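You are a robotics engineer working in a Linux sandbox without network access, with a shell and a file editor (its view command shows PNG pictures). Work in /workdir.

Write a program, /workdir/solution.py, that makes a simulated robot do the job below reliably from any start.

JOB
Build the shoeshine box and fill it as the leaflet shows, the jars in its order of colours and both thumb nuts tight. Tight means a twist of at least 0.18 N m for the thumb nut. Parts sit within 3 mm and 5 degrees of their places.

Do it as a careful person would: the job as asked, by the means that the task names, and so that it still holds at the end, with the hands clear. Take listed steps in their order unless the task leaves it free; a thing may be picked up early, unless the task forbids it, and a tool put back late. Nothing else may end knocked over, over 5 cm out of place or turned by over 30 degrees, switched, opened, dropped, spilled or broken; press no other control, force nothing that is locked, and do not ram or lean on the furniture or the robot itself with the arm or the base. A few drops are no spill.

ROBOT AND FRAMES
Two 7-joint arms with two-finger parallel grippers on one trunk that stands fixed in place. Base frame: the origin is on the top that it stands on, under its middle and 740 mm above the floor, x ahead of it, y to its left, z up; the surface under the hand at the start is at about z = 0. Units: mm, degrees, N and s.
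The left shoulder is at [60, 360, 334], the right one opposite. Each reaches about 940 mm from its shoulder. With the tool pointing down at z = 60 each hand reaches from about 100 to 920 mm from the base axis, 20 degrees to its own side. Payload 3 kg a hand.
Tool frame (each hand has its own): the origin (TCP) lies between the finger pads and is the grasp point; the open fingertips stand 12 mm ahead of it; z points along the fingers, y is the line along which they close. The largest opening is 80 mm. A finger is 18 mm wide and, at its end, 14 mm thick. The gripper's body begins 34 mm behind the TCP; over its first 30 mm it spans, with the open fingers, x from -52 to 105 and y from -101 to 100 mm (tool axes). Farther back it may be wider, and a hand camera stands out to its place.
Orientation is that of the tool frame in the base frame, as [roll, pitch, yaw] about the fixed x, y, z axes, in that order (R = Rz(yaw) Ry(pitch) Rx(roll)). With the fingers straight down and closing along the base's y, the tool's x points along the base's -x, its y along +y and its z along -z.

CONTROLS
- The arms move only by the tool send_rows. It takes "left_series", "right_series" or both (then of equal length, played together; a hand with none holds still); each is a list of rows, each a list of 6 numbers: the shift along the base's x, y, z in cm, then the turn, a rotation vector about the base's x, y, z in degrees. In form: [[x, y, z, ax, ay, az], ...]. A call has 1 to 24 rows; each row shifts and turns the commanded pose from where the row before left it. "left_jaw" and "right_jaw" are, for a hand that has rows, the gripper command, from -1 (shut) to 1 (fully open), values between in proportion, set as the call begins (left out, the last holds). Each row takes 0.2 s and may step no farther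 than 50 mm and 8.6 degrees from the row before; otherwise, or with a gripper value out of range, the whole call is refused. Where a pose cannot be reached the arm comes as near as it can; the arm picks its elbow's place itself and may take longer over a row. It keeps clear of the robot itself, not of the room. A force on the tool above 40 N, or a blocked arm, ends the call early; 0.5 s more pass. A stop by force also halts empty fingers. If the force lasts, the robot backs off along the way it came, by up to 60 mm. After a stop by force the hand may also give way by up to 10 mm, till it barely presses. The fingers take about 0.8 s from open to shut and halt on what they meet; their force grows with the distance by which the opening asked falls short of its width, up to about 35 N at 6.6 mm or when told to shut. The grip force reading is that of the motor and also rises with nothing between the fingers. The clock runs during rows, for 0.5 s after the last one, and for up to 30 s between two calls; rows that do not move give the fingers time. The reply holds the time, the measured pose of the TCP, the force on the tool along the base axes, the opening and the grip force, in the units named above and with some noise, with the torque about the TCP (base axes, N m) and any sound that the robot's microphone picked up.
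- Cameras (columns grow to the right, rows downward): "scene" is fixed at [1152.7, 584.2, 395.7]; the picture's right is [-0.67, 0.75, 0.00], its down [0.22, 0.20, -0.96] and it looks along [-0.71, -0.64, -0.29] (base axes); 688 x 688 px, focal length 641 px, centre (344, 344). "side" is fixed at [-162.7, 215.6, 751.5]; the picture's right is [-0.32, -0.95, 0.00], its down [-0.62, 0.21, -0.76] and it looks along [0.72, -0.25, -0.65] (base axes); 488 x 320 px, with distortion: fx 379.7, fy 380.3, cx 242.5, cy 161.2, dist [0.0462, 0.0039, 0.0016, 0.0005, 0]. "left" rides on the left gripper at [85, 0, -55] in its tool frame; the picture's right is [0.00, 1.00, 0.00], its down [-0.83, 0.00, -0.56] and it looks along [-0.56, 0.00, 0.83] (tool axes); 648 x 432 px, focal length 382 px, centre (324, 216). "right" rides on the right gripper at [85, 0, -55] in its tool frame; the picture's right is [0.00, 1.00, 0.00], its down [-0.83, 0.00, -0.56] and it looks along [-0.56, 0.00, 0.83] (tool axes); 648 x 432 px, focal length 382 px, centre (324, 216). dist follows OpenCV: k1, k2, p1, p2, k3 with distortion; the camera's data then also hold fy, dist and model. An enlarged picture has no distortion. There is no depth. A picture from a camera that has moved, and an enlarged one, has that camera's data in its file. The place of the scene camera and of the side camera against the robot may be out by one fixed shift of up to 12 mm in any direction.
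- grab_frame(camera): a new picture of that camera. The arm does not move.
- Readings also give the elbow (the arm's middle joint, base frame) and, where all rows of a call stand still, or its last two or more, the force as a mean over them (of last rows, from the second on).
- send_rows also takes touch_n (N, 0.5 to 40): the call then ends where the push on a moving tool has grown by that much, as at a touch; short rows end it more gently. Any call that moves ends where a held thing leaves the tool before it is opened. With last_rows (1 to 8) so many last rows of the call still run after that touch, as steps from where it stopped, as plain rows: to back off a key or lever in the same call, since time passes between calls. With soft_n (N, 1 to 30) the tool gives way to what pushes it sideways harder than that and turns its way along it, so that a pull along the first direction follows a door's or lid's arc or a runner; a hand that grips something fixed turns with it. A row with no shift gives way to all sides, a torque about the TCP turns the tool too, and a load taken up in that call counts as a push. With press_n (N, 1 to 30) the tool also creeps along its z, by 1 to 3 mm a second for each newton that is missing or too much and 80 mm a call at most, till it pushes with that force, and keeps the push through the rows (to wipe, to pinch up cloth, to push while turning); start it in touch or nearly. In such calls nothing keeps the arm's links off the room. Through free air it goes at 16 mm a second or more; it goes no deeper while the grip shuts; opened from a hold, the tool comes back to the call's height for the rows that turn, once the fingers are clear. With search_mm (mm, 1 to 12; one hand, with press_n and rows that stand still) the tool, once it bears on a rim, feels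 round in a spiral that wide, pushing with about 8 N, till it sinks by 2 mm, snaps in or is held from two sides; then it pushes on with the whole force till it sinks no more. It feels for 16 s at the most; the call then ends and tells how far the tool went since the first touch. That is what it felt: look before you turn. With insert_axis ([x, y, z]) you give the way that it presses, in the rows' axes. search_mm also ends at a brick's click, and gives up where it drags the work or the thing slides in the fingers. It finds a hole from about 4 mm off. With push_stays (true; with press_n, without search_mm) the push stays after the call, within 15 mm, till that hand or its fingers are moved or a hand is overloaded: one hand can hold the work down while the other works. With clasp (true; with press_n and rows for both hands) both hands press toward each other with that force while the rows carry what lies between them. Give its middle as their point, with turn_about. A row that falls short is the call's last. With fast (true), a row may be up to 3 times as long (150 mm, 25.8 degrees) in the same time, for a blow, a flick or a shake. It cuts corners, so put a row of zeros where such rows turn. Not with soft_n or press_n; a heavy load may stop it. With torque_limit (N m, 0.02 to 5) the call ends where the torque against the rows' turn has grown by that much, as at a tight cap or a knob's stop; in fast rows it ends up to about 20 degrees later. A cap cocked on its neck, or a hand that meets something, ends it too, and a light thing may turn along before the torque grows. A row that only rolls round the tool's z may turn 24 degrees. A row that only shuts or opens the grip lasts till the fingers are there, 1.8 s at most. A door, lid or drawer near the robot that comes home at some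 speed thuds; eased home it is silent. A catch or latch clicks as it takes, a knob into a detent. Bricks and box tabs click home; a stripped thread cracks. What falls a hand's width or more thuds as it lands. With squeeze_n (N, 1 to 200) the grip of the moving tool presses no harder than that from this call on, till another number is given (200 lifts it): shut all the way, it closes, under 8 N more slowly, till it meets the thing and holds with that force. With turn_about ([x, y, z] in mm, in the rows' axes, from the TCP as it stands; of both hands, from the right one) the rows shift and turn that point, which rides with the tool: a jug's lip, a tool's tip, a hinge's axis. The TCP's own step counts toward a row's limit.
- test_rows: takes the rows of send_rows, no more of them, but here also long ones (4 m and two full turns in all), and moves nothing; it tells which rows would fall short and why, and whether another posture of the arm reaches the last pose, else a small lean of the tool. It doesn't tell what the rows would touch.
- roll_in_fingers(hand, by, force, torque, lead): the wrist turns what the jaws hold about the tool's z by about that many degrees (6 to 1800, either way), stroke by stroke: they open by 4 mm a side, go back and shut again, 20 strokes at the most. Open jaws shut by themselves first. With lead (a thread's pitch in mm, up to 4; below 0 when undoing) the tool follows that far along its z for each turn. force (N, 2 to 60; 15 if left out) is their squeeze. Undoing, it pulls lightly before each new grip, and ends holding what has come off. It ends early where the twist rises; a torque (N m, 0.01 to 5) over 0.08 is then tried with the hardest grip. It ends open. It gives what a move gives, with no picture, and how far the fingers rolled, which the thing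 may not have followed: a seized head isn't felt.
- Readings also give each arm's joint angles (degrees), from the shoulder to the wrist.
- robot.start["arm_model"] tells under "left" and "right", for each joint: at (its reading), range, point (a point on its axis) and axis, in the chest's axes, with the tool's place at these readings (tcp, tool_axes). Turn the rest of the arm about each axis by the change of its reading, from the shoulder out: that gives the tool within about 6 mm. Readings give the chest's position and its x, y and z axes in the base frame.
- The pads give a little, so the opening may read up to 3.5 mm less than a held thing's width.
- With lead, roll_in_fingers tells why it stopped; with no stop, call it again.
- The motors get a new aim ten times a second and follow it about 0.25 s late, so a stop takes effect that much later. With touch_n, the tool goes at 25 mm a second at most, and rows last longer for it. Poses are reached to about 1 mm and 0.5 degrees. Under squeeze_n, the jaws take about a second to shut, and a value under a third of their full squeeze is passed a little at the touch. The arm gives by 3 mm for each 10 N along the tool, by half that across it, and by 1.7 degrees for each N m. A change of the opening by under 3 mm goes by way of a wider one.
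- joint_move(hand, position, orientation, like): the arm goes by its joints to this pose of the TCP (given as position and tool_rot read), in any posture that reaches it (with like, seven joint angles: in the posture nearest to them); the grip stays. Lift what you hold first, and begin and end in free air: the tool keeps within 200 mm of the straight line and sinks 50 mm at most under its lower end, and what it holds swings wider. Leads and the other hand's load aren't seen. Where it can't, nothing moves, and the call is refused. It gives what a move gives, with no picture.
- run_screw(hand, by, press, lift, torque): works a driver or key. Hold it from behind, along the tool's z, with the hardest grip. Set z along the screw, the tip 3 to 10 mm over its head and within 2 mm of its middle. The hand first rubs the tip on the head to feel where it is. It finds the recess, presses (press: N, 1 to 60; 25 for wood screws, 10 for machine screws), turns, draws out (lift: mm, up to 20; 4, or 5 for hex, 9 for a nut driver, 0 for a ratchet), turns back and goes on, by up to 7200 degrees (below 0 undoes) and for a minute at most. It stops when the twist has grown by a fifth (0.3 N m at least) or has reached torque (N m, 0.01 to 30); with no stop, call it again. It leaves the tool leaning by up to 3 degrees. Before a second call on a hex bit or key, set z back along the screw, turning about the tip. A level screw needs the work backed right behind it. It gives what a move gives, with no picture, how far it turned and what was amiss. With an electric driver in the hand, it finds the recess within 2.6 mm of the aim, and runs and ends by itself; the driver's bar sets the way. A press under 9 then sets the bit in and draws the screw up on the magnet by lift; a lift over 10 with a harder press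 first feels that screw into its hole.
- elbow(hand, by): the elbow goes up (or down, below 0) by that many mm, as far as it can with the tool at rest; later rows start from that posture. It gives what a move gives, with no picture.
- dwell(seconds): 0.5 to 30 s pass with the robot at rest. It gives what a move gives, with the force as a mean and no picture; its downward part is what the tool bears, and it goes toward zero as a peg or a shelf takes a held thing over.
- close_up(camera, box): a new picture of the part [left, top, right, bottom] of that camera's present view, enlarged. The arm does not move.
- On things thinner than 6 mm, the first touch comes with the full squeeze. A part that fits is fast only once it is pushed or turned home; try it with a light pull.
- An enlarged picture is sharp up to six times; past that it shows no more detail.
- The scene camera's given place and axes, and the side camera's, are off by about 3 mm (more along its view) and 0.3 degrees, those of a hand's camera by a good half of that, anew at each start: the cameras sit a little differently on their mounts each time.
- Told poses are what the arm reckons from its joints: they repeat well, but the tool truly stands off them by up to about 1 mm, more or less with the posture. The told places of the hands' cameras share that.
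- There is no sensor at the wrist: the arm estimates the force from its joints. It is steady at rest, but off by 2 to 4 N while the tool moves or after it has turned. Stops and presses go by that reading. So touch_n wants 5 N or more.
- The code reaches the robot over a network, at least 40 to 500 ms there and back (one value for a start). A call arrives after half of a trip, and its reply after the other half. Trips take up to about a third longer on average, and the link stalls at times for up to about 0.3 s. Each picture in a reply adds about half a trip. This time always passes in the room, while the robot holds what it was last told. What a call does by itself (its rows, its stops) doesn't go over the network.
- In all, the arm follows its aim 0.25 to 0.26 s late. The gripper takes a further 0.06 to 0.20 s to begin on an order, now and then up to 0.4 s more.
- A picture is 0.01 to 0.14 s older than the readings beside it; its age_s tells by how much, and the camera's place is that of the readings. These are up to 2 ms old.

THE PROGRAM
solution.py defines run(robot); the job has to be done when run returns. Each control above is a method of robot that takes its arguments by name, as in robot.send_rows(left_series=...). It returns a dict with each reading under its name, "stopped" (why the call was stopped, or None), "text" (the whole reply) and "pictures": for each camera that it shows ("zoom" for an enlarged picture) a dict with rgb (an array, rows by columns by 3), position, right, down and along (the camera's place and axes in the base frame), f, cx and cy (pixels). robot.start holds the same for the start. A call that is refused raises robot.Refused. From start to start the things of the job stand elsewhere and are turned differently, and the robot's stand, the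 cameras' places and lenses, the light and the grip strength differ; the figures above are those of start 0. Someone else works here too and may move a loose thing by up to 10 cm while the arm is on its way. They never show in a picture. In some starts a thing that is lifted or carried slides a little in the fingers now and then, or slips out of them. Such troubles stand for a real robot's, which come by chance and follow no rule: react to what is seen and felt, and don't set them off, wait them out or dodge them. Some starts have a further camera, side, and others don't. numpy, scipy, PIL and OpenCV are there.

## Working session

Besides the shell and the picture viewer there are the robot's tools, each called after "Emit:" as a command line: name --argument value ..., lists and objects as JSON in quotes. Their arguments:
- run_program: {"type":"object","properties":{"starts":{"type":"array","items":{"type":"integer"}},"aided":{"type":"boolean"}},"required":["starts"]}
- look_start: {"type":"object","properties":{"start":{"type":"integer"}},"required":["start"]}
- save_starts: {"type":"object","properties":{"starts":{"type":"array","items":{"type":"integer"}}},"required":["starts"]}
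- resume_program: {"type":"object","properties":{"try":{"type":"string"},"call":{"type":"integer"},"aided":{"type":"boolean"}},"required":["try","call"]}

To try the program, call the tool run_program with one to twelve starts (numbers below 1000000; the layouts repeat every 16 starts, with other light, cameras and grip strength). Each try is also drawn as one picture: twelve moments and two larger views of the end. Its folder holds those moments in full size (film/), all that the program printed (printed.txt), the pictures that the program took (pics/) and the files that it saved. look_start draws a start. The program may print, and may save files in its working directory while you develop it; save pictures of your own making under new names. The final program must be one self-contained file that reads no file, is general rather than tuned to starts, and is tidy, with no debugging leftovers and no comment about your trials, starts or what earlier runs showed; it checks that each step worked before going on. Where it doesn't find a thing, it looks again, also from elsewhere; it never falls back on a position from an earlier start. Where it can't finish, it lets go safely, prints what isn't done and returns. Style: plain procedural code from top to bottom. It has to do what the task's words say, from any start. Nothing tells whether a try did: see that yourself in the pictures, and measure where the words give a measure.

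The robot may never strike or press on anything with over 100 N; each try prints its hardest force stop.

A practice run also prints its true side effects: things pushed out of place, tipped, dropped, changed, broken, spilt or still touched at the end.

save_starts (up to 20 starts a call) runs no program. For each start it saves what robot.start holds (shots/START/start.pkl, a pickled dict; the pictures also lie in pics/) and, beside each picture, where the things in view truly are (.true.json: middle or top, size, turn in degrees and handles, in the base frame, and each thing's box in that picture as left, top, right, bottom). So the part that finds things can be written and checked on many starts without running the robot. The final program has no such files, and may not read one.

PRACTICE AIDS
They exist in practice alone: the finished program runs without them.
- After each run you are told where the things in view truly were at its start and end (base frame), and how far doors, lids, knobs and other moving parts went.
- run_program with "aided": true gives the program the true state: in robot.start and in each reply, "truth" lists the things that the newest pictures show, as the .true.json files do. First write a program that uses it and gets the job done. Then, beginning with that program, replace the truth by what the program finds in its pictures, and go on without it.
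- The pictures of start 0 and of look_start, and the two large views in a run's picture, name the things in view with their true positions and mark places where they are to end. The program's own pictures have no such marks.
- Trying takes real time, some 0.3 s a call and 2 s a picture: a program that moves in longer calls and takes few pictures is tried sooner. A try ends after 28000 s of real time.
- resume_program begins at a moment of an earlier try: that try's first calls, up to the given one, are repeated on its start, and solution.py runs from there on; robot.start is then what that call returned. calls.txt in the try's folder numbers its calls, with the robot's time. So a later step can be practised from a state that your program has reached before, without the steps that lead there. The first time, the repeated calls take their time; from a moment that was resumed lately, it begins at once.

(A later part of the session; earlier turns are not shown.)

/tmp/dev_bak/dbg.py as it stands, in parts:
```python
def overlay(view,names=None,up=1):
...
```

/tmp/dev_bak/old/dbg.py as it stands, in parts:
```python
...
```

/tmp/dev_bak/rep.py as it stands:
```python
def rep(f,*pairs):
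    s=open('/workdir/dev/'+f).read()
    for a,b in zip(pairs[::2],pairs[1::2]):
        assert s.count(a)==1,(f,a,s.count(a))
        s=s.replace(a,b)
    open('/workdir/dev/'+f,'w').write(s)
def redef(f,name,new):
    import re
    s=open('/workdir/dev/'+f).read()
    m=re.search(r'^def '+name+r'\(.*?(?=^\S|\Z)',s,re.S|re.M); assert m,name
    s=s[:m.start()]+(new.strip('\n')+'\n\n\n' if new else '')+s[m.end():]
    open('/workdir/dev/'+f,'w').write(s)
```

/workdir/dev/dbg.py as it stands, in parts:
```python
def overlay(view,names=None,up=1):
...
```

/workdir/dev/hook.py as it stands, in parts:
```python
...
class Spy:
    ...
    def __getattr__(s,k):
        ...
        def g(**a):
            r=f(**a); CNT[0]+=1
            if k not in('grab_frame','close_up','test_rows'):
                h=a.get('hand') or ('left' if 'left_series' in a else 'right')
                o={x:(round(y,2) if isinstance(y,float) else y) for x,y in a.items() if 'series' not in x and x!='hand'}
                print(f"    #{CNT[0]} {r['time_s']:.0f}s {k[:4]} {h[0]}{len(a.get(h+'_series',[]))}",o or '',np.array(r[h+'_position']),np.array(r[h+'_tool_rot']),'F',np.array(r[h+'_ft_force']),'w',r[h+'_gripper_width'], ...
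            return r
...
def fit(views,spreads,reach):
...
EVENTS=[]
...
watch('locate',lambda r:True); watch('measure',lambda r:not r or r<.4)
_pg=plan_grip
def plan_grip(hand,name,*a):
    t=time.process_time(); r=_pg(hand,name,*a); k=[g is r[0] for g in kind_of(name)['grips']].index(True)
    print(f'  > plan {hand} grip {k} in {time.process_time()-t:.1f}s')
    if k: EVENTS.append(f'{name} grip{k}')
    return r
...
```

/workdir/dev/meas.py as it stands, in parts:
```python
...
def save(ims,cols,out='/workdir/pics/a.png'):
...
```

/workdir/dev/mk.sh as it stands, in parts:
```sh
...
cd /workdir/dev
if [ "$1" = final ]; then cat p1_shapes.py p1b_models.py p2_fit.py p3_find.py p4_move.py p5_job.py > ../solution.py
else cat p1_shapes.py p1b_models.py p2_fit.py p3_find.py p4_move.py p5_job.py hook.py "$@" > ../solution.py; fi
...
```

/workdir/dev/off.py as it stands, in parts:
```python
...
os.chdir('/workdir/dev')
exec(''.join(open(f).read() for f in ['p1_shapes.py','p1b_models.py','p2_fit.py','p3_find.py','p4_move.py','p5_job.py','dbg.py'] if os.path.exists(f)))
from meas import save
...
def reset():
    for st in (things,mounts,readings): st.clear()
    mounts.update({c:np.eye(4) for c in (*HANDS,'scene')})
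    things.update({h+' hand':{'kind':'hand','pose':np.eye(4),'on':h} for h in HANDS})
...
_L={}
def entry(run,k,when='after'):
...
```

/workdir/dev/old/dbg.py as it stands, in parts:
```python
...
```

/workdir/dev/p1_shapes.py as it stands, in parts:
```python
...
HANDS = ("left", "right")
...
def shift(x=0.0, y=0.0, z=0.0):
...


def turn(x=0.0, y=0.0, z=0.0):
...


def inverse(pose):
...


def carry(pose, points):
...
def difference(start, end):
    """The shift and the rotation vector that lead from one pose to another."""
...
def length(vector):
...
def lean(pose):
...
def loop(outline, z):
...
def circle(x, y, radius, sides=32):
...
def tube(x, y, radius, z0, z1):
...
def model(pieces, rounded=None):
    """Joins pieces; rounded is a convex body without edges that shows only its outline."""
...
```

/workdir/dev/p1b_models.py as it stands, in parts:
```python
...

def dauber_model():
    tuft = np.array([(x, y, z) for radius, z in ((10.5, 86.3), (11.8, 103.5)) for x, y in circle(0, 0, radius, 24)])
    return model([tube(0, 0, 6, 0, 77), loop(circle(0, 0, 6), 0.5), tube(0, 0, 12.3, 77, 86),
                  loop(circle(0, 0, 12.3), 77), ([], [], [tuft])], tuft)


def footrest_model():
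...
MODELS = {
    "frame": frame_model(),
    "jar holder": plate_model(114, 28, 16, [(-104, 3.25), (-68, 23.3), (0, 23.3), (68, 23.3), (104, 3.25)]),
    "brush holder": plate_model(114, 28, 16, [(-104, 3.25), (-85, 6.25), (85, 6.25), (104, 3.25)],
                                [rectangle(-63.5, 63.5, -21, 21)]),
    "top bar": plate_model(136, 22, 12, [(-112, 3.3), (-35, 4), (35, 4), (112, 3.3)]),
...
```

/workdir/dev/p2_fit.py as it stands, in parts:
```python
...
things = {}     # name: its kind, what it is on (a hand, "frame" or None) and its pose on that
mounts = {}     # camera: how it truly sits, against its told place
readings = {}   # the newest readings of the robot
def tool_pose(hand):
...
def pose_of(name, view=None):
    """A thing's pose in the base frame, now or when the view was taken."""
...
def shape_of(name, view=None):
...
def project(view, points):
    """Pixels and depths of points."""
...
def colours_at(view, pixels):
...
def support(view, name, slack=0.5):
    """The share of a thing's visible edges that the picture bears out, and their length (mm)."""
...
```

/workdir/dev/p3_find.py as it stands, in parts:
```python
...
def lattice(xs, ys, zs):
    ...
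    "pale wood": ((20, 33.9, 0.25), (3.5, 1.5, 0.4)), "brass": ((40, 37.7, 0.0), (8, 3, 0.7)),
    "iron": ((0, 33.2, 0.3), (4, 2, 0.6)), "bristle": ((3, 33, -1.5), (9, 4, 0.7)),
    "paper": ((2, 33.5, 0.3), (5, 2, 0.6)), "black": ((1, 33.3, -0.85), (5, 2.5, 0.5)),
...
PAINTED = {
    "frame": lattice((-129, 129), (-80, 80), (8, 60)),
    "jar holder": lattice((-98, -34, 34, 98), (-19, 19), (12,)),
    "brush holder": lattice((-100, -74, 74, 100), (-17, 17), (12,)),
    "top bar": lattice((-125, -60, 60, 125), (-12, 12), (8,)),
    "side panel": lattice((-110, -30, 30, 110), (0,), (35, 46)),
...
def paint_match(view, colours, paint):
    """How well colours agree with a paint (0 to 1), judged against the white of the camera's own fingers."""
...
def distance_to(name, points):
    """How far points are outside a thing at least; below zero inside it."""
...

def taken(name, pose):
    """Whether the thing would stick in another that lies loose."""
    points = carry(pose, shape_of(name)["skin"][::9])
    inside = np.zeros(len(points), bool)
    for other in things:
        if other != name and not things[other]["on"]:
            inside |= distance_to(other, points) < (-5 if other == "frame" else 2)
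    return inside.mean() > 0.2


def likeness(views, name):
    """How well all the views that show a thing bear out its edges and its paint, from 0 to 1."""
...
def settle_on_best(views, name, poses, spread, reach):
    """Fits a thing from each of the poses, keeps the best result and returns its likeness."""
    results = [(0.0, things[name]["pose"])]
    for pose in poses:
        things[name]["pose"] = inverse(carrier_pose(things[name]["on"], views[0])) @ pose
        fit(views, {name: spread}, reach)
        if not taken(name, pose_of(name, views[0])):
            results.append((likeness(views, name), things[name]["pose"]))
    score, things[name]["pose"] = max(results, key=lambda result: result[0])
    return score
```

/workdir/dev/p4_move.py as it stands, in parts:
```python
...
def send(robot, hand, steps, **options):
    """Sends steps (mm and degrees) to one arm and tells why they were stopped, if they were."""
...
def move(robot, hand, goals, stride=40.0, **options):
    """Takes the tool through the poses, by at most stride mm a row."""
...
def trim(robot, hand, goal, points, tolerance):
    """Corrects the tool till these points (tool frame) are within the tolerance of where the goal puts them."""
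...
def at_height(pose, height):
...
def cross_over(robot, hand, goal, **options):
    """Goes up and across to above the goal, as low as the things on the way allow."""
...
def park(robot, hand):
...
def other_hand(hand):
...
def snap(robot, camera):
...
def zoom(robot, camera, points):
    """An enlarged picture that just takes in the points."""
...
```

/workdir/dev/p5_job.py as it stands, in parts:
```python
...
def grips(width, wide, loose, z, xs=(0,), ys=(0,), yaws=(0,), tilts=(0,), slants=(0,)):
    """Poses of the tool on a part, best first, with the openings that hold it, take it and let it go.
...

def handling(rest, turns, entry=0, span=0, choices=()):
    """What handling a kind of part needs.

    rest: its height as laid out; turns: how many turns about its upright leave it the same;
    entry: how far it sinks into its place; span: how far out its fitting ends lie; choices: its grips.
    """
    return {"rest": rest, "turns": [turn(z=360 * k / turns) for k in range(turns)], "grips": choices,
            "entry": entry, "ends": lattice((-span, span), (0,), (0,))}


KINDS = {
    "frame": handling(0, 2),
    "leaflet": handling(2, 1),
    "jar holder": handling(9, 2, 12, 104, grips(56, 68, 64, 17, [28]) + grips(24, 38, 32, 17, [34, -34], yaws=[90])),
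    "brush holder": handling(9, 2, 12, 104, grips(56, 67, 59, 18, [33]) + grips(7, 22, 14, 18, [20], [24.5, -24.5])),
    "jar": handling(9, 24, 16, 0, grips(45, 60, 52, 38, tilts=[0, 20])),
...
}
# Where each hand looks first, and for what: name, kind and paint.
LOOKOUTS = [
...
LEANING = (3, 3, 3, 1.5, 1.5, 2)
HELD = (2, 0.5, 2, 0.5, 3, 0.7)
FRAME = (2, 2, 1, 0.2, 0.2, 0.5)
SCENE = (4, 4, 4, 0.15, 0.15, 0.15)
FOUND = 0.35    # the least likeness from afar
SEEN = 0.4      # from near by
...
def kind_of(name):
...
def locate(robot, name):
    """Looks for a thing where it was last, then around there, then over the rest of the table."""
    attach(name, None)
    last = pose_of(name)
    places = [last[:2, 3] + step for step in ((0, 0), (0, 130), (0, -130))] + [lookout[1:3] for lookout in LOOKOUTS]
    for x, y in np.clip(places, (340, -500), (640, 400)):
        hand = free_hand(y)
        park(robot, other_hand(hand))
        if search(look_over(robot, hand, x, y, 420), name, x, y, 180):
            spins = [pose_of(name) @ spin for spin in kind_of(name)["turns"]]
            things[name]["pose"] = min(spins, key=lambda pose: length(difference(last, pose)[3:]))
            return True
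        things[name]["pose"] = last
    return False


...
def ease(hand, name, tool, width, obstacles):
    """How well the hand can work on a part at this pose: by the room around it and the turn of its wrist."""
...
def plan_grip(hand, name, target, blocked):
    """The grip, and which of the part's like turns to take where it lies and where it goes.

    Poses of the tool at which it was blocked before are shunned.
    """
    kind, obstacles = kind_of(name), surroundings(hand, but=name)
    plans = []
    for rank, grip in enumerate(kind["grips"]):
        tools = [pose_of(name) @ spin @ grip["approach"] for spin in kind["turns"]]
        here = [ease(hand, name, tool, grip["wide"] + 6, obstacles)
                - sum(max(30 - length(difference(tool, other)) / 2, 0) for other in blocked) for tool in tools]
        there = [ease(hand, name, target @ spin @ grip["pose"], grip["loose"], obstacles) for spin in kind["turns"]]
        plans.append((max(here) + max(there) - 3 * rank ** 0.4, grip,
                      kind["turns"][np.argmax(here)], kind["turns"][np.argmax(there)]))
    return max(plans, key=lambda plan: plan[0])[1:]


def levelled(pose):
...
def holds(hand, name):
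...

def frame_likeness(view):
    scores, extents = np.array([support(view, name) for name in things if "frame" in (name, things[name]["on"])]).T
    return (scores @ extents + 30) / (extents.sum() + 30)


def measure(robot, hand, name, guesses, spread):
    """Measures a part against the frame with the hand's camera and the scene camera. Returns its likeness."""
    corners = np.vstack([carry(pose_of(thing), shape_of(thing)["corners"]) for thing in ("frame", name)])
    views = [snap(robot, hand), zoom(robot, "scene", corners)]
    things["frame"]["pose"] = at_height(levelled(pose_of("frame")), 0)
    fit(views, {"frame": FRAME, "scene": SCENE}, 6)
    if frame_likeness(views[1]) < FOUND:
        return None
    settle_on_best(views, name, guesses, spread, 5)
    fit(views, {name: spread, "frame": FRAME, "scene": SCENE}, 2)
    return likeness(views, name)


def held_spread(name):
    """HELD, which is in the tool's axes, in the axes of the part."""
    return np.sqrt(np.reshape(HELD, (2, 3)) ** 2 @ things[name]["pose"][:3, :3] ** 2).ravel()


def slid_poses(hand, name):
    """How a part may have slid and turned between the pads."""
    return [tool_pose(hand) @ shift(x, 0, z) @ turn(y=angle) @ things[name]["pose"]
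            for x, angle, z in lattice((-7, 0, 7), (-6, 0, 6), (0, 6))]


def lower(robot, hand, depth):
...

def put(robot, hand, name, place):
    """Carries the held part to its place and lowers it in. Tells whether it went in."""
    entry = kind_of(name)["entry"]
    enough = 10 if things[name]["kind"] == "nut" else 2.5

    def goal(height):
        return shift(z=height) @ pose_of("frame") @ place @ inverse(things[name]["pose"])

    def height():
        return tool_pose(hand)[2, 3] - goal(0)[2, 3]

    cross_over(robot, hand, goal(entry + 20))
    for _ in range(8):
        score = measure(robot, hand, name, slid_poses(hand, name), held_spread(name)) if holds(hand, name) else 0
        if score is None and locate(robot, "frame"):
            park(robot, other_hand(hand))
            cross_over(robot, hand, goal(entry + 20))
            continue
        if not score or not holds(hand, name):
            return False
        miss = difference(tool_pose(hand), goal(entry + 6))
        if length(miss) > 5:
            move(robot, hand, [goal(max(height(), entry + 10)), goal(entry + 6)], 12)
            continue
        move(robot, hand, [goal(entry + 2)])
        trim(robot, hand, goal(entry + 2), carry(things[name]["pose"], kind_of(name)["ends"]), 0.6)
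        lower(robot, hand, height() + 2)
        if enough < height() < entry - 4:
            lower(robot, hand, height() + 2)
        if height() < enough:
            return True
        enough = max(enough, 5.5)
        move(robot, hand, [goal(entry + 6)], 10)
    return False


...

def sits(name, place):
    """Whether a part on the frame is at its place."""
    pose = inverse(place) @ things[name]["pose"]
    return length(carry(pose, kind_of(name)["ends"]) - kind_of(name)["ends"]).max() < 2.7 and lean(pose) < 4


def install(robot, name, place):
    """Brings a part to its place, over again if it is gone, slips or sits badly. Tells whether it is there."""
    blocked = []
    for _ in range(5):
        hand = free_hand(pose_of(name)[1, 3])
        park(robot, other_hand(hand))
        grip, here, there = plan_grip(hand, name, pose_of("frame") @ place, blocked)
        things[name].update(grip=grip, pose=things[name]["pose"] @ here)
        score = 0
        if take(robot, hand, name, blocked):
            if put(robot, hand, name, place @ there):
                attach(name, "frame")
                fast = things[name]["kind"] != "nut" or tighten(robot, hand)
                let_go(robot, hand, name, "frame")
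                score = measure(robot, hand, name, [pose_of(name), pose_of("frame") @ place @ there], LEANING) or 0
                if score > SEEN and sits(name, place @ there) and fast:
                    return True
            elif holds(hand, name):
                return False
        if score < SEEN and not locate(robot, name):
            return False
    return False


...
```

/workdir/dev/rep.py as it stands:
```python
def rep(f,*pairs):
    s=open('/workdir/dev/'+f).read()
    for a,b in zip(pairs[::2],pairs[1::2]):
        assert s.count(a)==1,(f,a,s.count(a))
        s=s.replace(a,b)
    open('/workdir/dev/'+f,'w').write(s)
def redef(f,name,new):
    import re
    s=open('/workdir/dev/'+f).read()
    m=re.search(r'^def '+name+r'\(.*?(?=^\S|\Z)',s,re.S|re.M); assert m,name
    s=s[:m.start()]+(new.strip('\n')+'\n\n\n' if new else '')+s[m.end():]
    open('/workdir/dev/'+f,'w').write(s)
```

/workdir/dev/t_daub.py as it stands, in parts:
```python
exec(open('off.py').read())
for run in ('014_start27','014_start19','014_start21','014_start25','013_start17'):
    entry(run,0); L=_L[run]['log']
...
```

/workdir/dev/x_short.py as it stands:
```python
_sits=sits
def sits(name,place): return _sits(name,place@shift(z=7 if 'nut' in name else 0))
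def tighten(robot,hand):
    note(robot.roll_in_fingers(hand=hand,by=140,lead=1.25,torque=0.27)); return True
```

```bash
cd /workdir/dev; export OMP_NUM_THREADS=1 OPENBLAS_NUM_THREADS=1; cat >> dbg.py <<'E'
def crop(view,name,up=3,size=(300,600)):
    im=overlay(view,[name],up); q=project(view,carry(pose_of(name,view),shape_of(name)['corners']))[0].clip(0,view['image'].shape[1::-1])*up
    m=(np.all(im==(0,255,255),-1)|np.all(im==(255,0,255),-1)); k=np.ones((2,2),np.uint8); d=cv2.dilate(im*m[...,None].astype(np.uint8),k); im=np.where(cv2.dilate(m.astype(np.uint8),k)[...,None]>0,d,im)
    return cv2.getRectSubPix(im,size,tuple(((q.min(0)+q.max(0))/2).round()+.5))
E
python3 - <<'E'
exec(open('off.py').read())
ims=[]
V,e=entry('014_start27',88,'before'); n=e['name']; p0=things[n]['pose']
for dz in (0,8):
    things[n]['pose']=p0; sc=settle_on_best(V,n,[pose_of(n)@shift(z=dz)],e['spread'],5); print(sc,[support(v,n) for v in V])
    ims+=[crop(v,n,2) for v in V]
V,e=entry('014_start27',85,'before'); sc=settle_on_best(V,n,e['poses'],e['spread'],e['reach']); print(sc,[support(v,n) for v in V]); ims+=[crop(v,n,3) for v in V]
for v in V: print(paint_match(v,colours_at(v,project(v,carry(pose_of(n),PAINTED['dauber']))[0][None]),'bristle'))
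save(ims,6)
E
```

```text
0.5559853725498971 [(0.803597532553327, 176.64267261683537), (0.7135634575442964, 199.3633269800675)]
0.6707817320908093 [(0.6754694442344263, 173.4880187802473), (0.6707817320908093, 185.5579407492827)]
0.36130778162780197 [(0.4145438905715006, 187.27559266956052), (0.5282103175403564, 208.49902982406707)]
[[1.   0.93 1.   0.   0.89 0.95 1.   0.97 0.94]]
[[0.34 0.98 0.97 0.   0.   0.08 0.   0.48 0.46]]
```

View /workdir/pics/a.png

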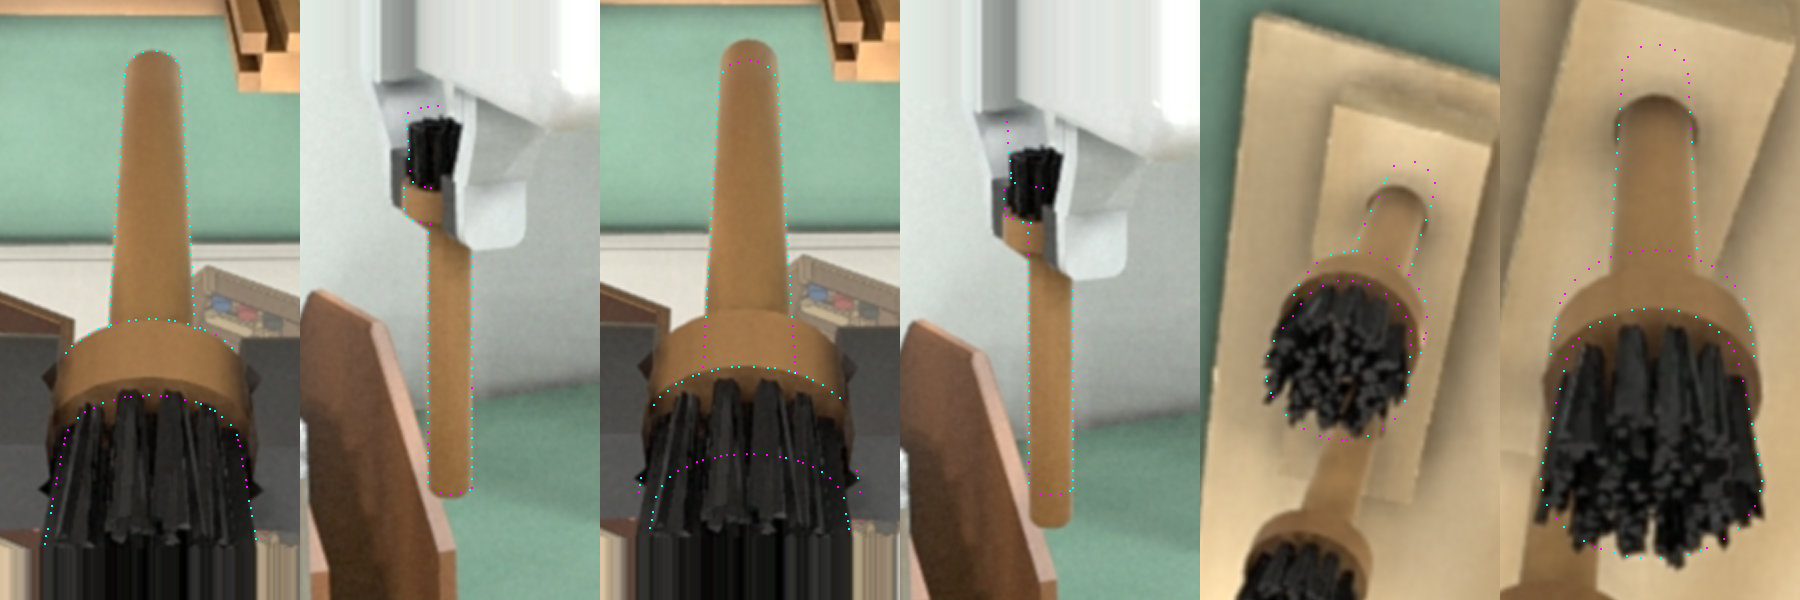

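```bash
cd /workdir/dev; export OMP_NUM_THREADS=1 OPENBLAS_NUM_THREADS=1; python3 - <<'E'
from rep import *
rep('p3_find.py','"bristle": ((3, 33, -1.5), (9, 4, 0.7))','"bristle": ((3, 33, -2.0), (18, 9, 1.2))')
exec(open('off.py').read())
C=[]
for run in ('014_start27','014_start19','014_start21','014_start25','013_start17'):
    entry(run,0); L=_L[run]['log']
    ks=[k for k,e in enumerate(L) if 'dauber' in e.get('name','')]
    C+=[entry(run,k,'before') for k in ks[:6]]
def dm(lo=78,hi=86,top=101.5,tuft=1,r=12.3,rs=6,foot=0.3):
    T=np.array([(x,y,z) for radius,z in ((10.3,hi+.3),(11.5,top)) for x,y in circle(0,0,radius,24)])
    return model([tube(0,0,rs,0,lo),loop(circle(0,0,rs),foot),tube(0,0,r,lo,hi),loop(circle(0,0,r),lo),loop(circle(0,0,r),hi),([],[],[T])],T if tuft else None)
def ev(**k):
    MODELS['dauber']=dm(**k); H=[];S=[]
    for V,e in C:
        t,m=copy.deepcopy(e['before']); things.clear(); things.update(t); mounts.update(m); readings.update(e['readings']); n=e['name']
        if things[n]['on'] in HANDS:
            r=[]
            for dz in (0,8,-8):
                things[n]['pose']=p0=inverse(KINDS['dauber']['grips'][0]['pose']); r.append(settle_on_best(V,n,[pose_of(n)@shift(z=dz)],e['spread'],4))
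            H.append(r)
        else: S.append((settle_on_best(V,n,e['poses'][::2],e['spread'],e['reach']),pose_of(n)[2,3]))
    H=np.array(H);S=np.array(S); print(k,H.mean(0),(H[:,0]-H[:,1:].max(1)).min().round(2),'|',S.mean(0),S[:,0].min().round(2),S[:,1].std().round(1))
ev();ev(tuft=0);ev(lo=77.5,hi=85.5,tuft=0);ev(lo=78.7,hi=86.7,tuft=0);ev(r=12,tuft=0);ev(r=12.5,tuft=0);ev(rs=5.8,tuft=0);ev(lo=77.3,tuft=0)
E
```

```text
{} [0.76 0.58 0.51] 0.12 | [0.56 8.94] 0.48 1.3
{'tuft': 0} [0.78 0.63 0.59] 0.09 | [0.62 9.86] 0.47 1.1
{'lo': 77.5, 'hi': 85.5, 'tuft': 0} [0.79 0.63 0.58] 0.09 | [ 0.62 10.28] 0.48 1.1
{'lo': 78.7, 'hi': 86.7, 'tuft': 0} [0.77 0.62 0.6 ] 0.05 | [0.63 9.28] 0.45 1.0
{'r': 12, 'tuft': 0} [0.77 0.63 0.6 ] 0.05 | [0.61 9.81] 0.46 2.2
{'r': 12.5, 'tuft': 0} [0.79 0.62 0.59] 0.1 | [0.62 9.25] 0.49 2.1
{'rs': 5.8, 'tuft': 0} [0.82 0.65 0.61] 0.11 | [0.64 9.88] 0.48 1.0
{'lo': 77.3, 'tuft': 0} [0.78 0.63 0.57] 0.1 | [0.62 9.93] 0.49 1.0
```

```bash
cd /workdir/dev; export OMP_NUM_THREADS=1 OPENBLAS_NUM_THREADS=1; python3 - <<'E'
from rep import *
redef('p1b_models.py','dauber_model','''
def dauber_model():
    tuft = np.array([(x, y, z) for radius, z in ((10.3, 86.3), (11.5, 101.5)) for x, y in circle(0, 0, radius, 24)])
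    return model([tube(0, 0, 5.8, 0, 78), loop(circle(0, 0, 5.8), 0.3), tube(0, 0, 12.4, 78, 86),
                  loop(circle(0, 0, 12.4), 78), loop(circle(0, 0, 12.4), 86), ([], [], [tuft])], tuft)
''')
redef('p3_find.py','taken','''
def taken(name, pose):
    """Whether the thing would stick in another."""
    points = carry(pose, shape_of(name)["skin"][::9])
    inside = np.zeros(len(points), bool)
    for other, thing in things.items():
        if name not in (other, thing["on"]) and thing["on"] not in HANDS:
            hollow = other == "frame" or (thing["on"] == "frame" and thing["kind"] != things[name]["kind"])
            inside |= distance_to(other, points) < (-6 if hollow else 2)
    return inside.mean() > 0.2
''')
rep('p3_find.py','''    """Fits a thing from each of the poses, keeps the best result and returns its likeness."""
    results = [(0.0, things[name]["pose"])]
    for pose in poses:''','''    """Fits a thing from each of the poses, the likeliest first, keeps the best result and returns its likeness."""
    best, kept = 0.0, things[name]["pose"]
    for pose in poses:''','''        if not taken(name, pose_of(name, views[0])):
            results.append((likeness(views, name), things[name]["pose"]))
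    score, things[name]["pose"] = max(results, key=lambda result: result[0])
    return score''','''        score = likeness(views, name)
        if score > best + 0.02 and not taken(name, pose_of(name, views[0])):
            best, kept = score, things[name]["pose"]
    things[name]["pose"] = kept
    return best''')
s=open('p5_job.py').read()
a=s.index('def handling'); b=s.index('# Where each hand looks first')
s=s[:a]+'''def handling(rest, turns, entry=0, stop=0, span=0, choices=()):
    """What handling a kind of part needs.

    rest: its height as laid out; turns: how many turns about its upright leave it the same;
    entry, stop: how far above its seat it enters its place and is let go; span: how far out its fitting ends lie.
    """
    return {"rest": rest, "turns": [turn(z=360 * k / turns) for k in range(turns)], "grips": choices,
            "entry": entry, "stop": stop, "ends": lattice((-span, span), (0,), (0,))}


KINDS = {
    "frame": handling(0, 2),
    "leaflet": handling(2, 1),
    "jar holder": handling(9, 2, 10, 0, 104, grips(56, 68, 64, 15, [28]) + grips(24, 38, 32, 16, [34, -34], yaws=[90])),
    "brush holder": handling(9, 2, 10, 0, 104, grips(56, 67, 59, 18, [33]) + grips(7, 22, 14, 18, [20], [24.5, -24.5])),
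    "jar": handling(9, 24, 16, 0, 0, grips(45, 60, 52, 33, tilts=[0, 20])),
    "dauber": handling(9, 24, 16, 0, 0, grips(24.6, 42, 36, 84)),
    "brush": handling(9, 2, 16, 0, 55, grips(40, 56, 47, 32.5, [0, 20, -20], tilts=[15, 0, 30], slants=[0, 12, -12])),
    "end panel": handling(9, 2, 56, 0, 70, grips(6, 24, 14, 104, [-20], tilts=[25])),
    "side panel": handling(9, 2, 56, 10, 124, grips(6, 24, 9.5, 40, [48], tilts=[20])),
    "top bar": handling(17, 2, 26, 0, 112, grips(44, 58, 58, 9, [20, -20, 55, -55], tilts=[20])),
    "nut": handling(9, 12, 14, 7, 0, grips(26, 38, 38, 14.5, yaws=[15])),
    "footrest": handling(12, 1, 10.5, 0, 35, grips(36, 52, 52, 27, [-18], yaws=[0, 180])),
}
'''+s[b:]
open('p5_job.py','w').write(s)
rep('p5_job.py','np.clip(places, (340, -500), (640, 400))','np.clip(places, (340, -420), (640, 400))',
 'there = [ease(hand, name, target @ spin @ grip["pose"], grip["loose"], obstacles) for spin in kind["turns"]]',
 '''there = [ease(hand, name, shift(z=kind["stop"]) @ target @ spin @ grip["pose"], grip["loose"], obstacles)
                 for spin in kind["turns"]]''',
 'FRAME = (2, 2, 1, 0.2, 0.2, 0.5)','SEATED = (1.5, 1.5, 1.5, 0.7, 0.7, 0.7)\nFRAME = (2, 2, 1, 0.2, 0.2, 0.5)',
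 'SCENE = (4, 4, 4, 0.15, 0.15, 0.15)','SCENE = (2, 2, 2, 0.1, 0.1, 0.1)',
 '''                score = measure(robot, hand, name, [pose_of(name), pose_of("frame") @ place @ there], LEANING) or 0''',
 '''                cross_over(robot, hand, tool_pose(hand) @ shift(y=40))
                score = measure(robot, hand, name, [pose_of("frame") @ place @ there, pose_of(name)], SEATED) or 0''')
redef('p5_job.py','frame_likeness','''
def frame_support(view):
    """The share of the edges of the frame and the parts on it that the view bears out, and their length."""
    scores, extents = np.array([support(view, name) for name in things if "frame" in (name, things[name]["on"])]).T
    return (scores @ extents + 30) / (extents.sum() + 30), extents.sum()
''')
redef('p5_job.py','measure','''
def measure(robot, hand, name, guesses, spread):
    """Measures a part against the frame with the hand's camera and the scene camera.

    Returns its likeness, or None if the frame isn't where it was.
    """
    corners = np.vstack([carry(pose_of(thing), shape_of(thing)["corners"]) for thing in ("frame", name)])
    views = [snap(robot, hand), zoom(robot, "scene", corners)]
    fit(views[1:], {"frame": (2, 2, 0.1, 0.05, 0.05, 0.5)}, 6)
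    if frame_support(views[1])[0] < SEEN:
        return None
    both = {"frame": FRAME, "scene": SCENE} if frame_support(views[0])[1] > 350 else {}
    if both:
        things["frame"]["pose"] = at_height(levelled(pose_of("frame")), 0.5 * pose_of("frame")[2, 3])
        fit(views, both, 4)
    settle_on_best(views, name, guesses, spread, 5)
    fit(views, {name: spread, **both}, 2)
    return likeness(views, name)
''')
redef('p5_job.py','slid_poses','''
def slid_poses(hand, name):
    """How a part may have slid and turned between the pads."""
    return [shift(z=z) @ tool_pose(hand) @ shift(x) @ turn(y=angle) @ things[name]["pose"]
            for z, x, angle in product((0, -6, -12, -18), (0, -7, 7), (0, -6, 6))]
''')
redef('p5_job.py','lower','''
def lower(robot, hand, depth, sway=0.0):
    """Goes down till it touches; with a sway, slowly and feeling round."""
    count = int(depth / (0.7 if sway else 2.5)) + 1
    phases = np.linspace(0, 2 * np.pi * np.ceil(count / 6), count + 1)
    sways = sway * np.sin(np.linspace(0, np.pi, count + 1)).clip(0, 0.5) * 2
    way = np.zeros((count + 1, 6))
    way[:, [0, 1, 5]] = sways[:, None] * np.column_stack([np.cos(phases), np.sin(phases), 0.6 * np.sin(1.5 * phases)])
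    way[:, 2] = np.linspace(0, -depth, count + 1)
    return send(robot, hand, np.diff(way, axis=0), touch_n=10)
''')
redef('p5_job.py','put','''
def put(robot, hand, name, place):
    """Carries the held part to its place and lowers it in. Tells whether it went in."""
    entry, stop, ends = (kind_of(name)[key] for key in ("entry", "stop", "ends"))
    inside, tries = stop if entry < 20 else entry - 8, 0

    def goal(height):
        return shift(z=height) @ pose_of("frame") @ place @ inverse(things[name]["pose"])

    def heights():
        return carry(inverse(pose_of("frame") @ place) @ pose_of(name), ends)[:, 2]

    cross_over(robot, hand, goal(entry + 20))
    for _ in range(14):
        score = measure(robot, hand, name, slid_poses(hand, name), held_spread(name)) if holds(hand, name) else 0
        if score is None and locate(robot, "frame"):
            park(robot, other_hand(hand))
            cross_over(robot, hand, goal(entry + 20))
        elif not score or not holds(hand, name):
            return False
        elif tries and heights().max() < inside + 3.5:
            for _ in range(2):
                if heights().mean() > stop + 1.5:
                    lower(robot, hand, heights().mean() - stop + 2)
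            return True
        elif length(difference(tool_pose(hand), goal(entry + 6))) > 5:
            move(robot, hand, [goal(max(heights().mean(), entry + 8)), goal(entry + 6)], 12)
        else:
            move(robot, hand, [goal(entry + 2)])
            trim(robot, hand, goal(entry + 2), carry(things[name]["pose"], ends), 0.7)
            lower(robot, hand, heights().mean() - inside + 2, min(0.8 * tries, 1.6))
            tries += 1
    return False
''')
redef('p5_job.py','sits','''
def sits(name, place):
    """Whether a part on the frame is at its place."""
    pose = inverse(place) @ things[name]["pose"]
    middle = shape_of(name)["corners"].mean(axis=0)
    return length(carry(pose, middle) - middle) < 3 and carry(pose, kind_of(name)["ends"])[:, 2].max() < 4.5 > lean(pose)
''')
rep('hook.py',"'w',r[h+'_gripper_width'],","'w',r[h+'_gripper_width'],'E%.0f'%r[h+'_elbow'][1],",
 "    if k: EVENTS.append","    if k and 'jar'!=things[name]['kind']: EVENTS.append",
 "_pg=plan_grip","""_lo=lower
def lower(robot,hand,depth,sway=0):
    if sway: EVENTS.append(f'#{CNT[0]} sway')
    return _lo(robot,hand,depth,sway)
_pg=plan_grip""")
E
python3 t_plan.py | head -2; ./mk.sh x_short.py
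```

```text
17 jar holder l0 14/14 0.3s | brush holder l0 1/14 0.3s | black jar l0 14/4 1.2s | red jar l0 12/14 1.1s | blue jar l1 14/8 1.2s | brush l0 13/14 1.6s | first dauber l0 14/9 0.5s | second daube l0 14/13 0.3s | first end pa r0 14/10 0.1s | second end p r0 14/10 0.1s | first side p r0 14/14 0.1s | second side  r0 14/14 0.1s | top bar r1 14/14 0.2s | first nut r0 14/14 0.3s | second nut r0 13/14 0.3s | footrest r1 14/14 0.1s
18 jar holder l0 14/14 0.2s | brush holder l0 4/14 0.2s | black jar l0 14/4 1.0s | red jar l0 12/14 1.1s | blue jar l1 12/8 1.2s | brush l0 14/14 1.4s | first dauber l0 14/9 0.4s | second daube l0 14/13 0.3s | first end pa r0 14/10 0.1s | second end p r0 14/10 0.1s | first side p r0 13/14 0.1s | second side  r0 14/14 0.1s | top bar r1 14/14 0.2s | first nut r0 14/14 0.3s | second nut r0 13/14 0.3s | footrest r1 14/14 0.1s
```

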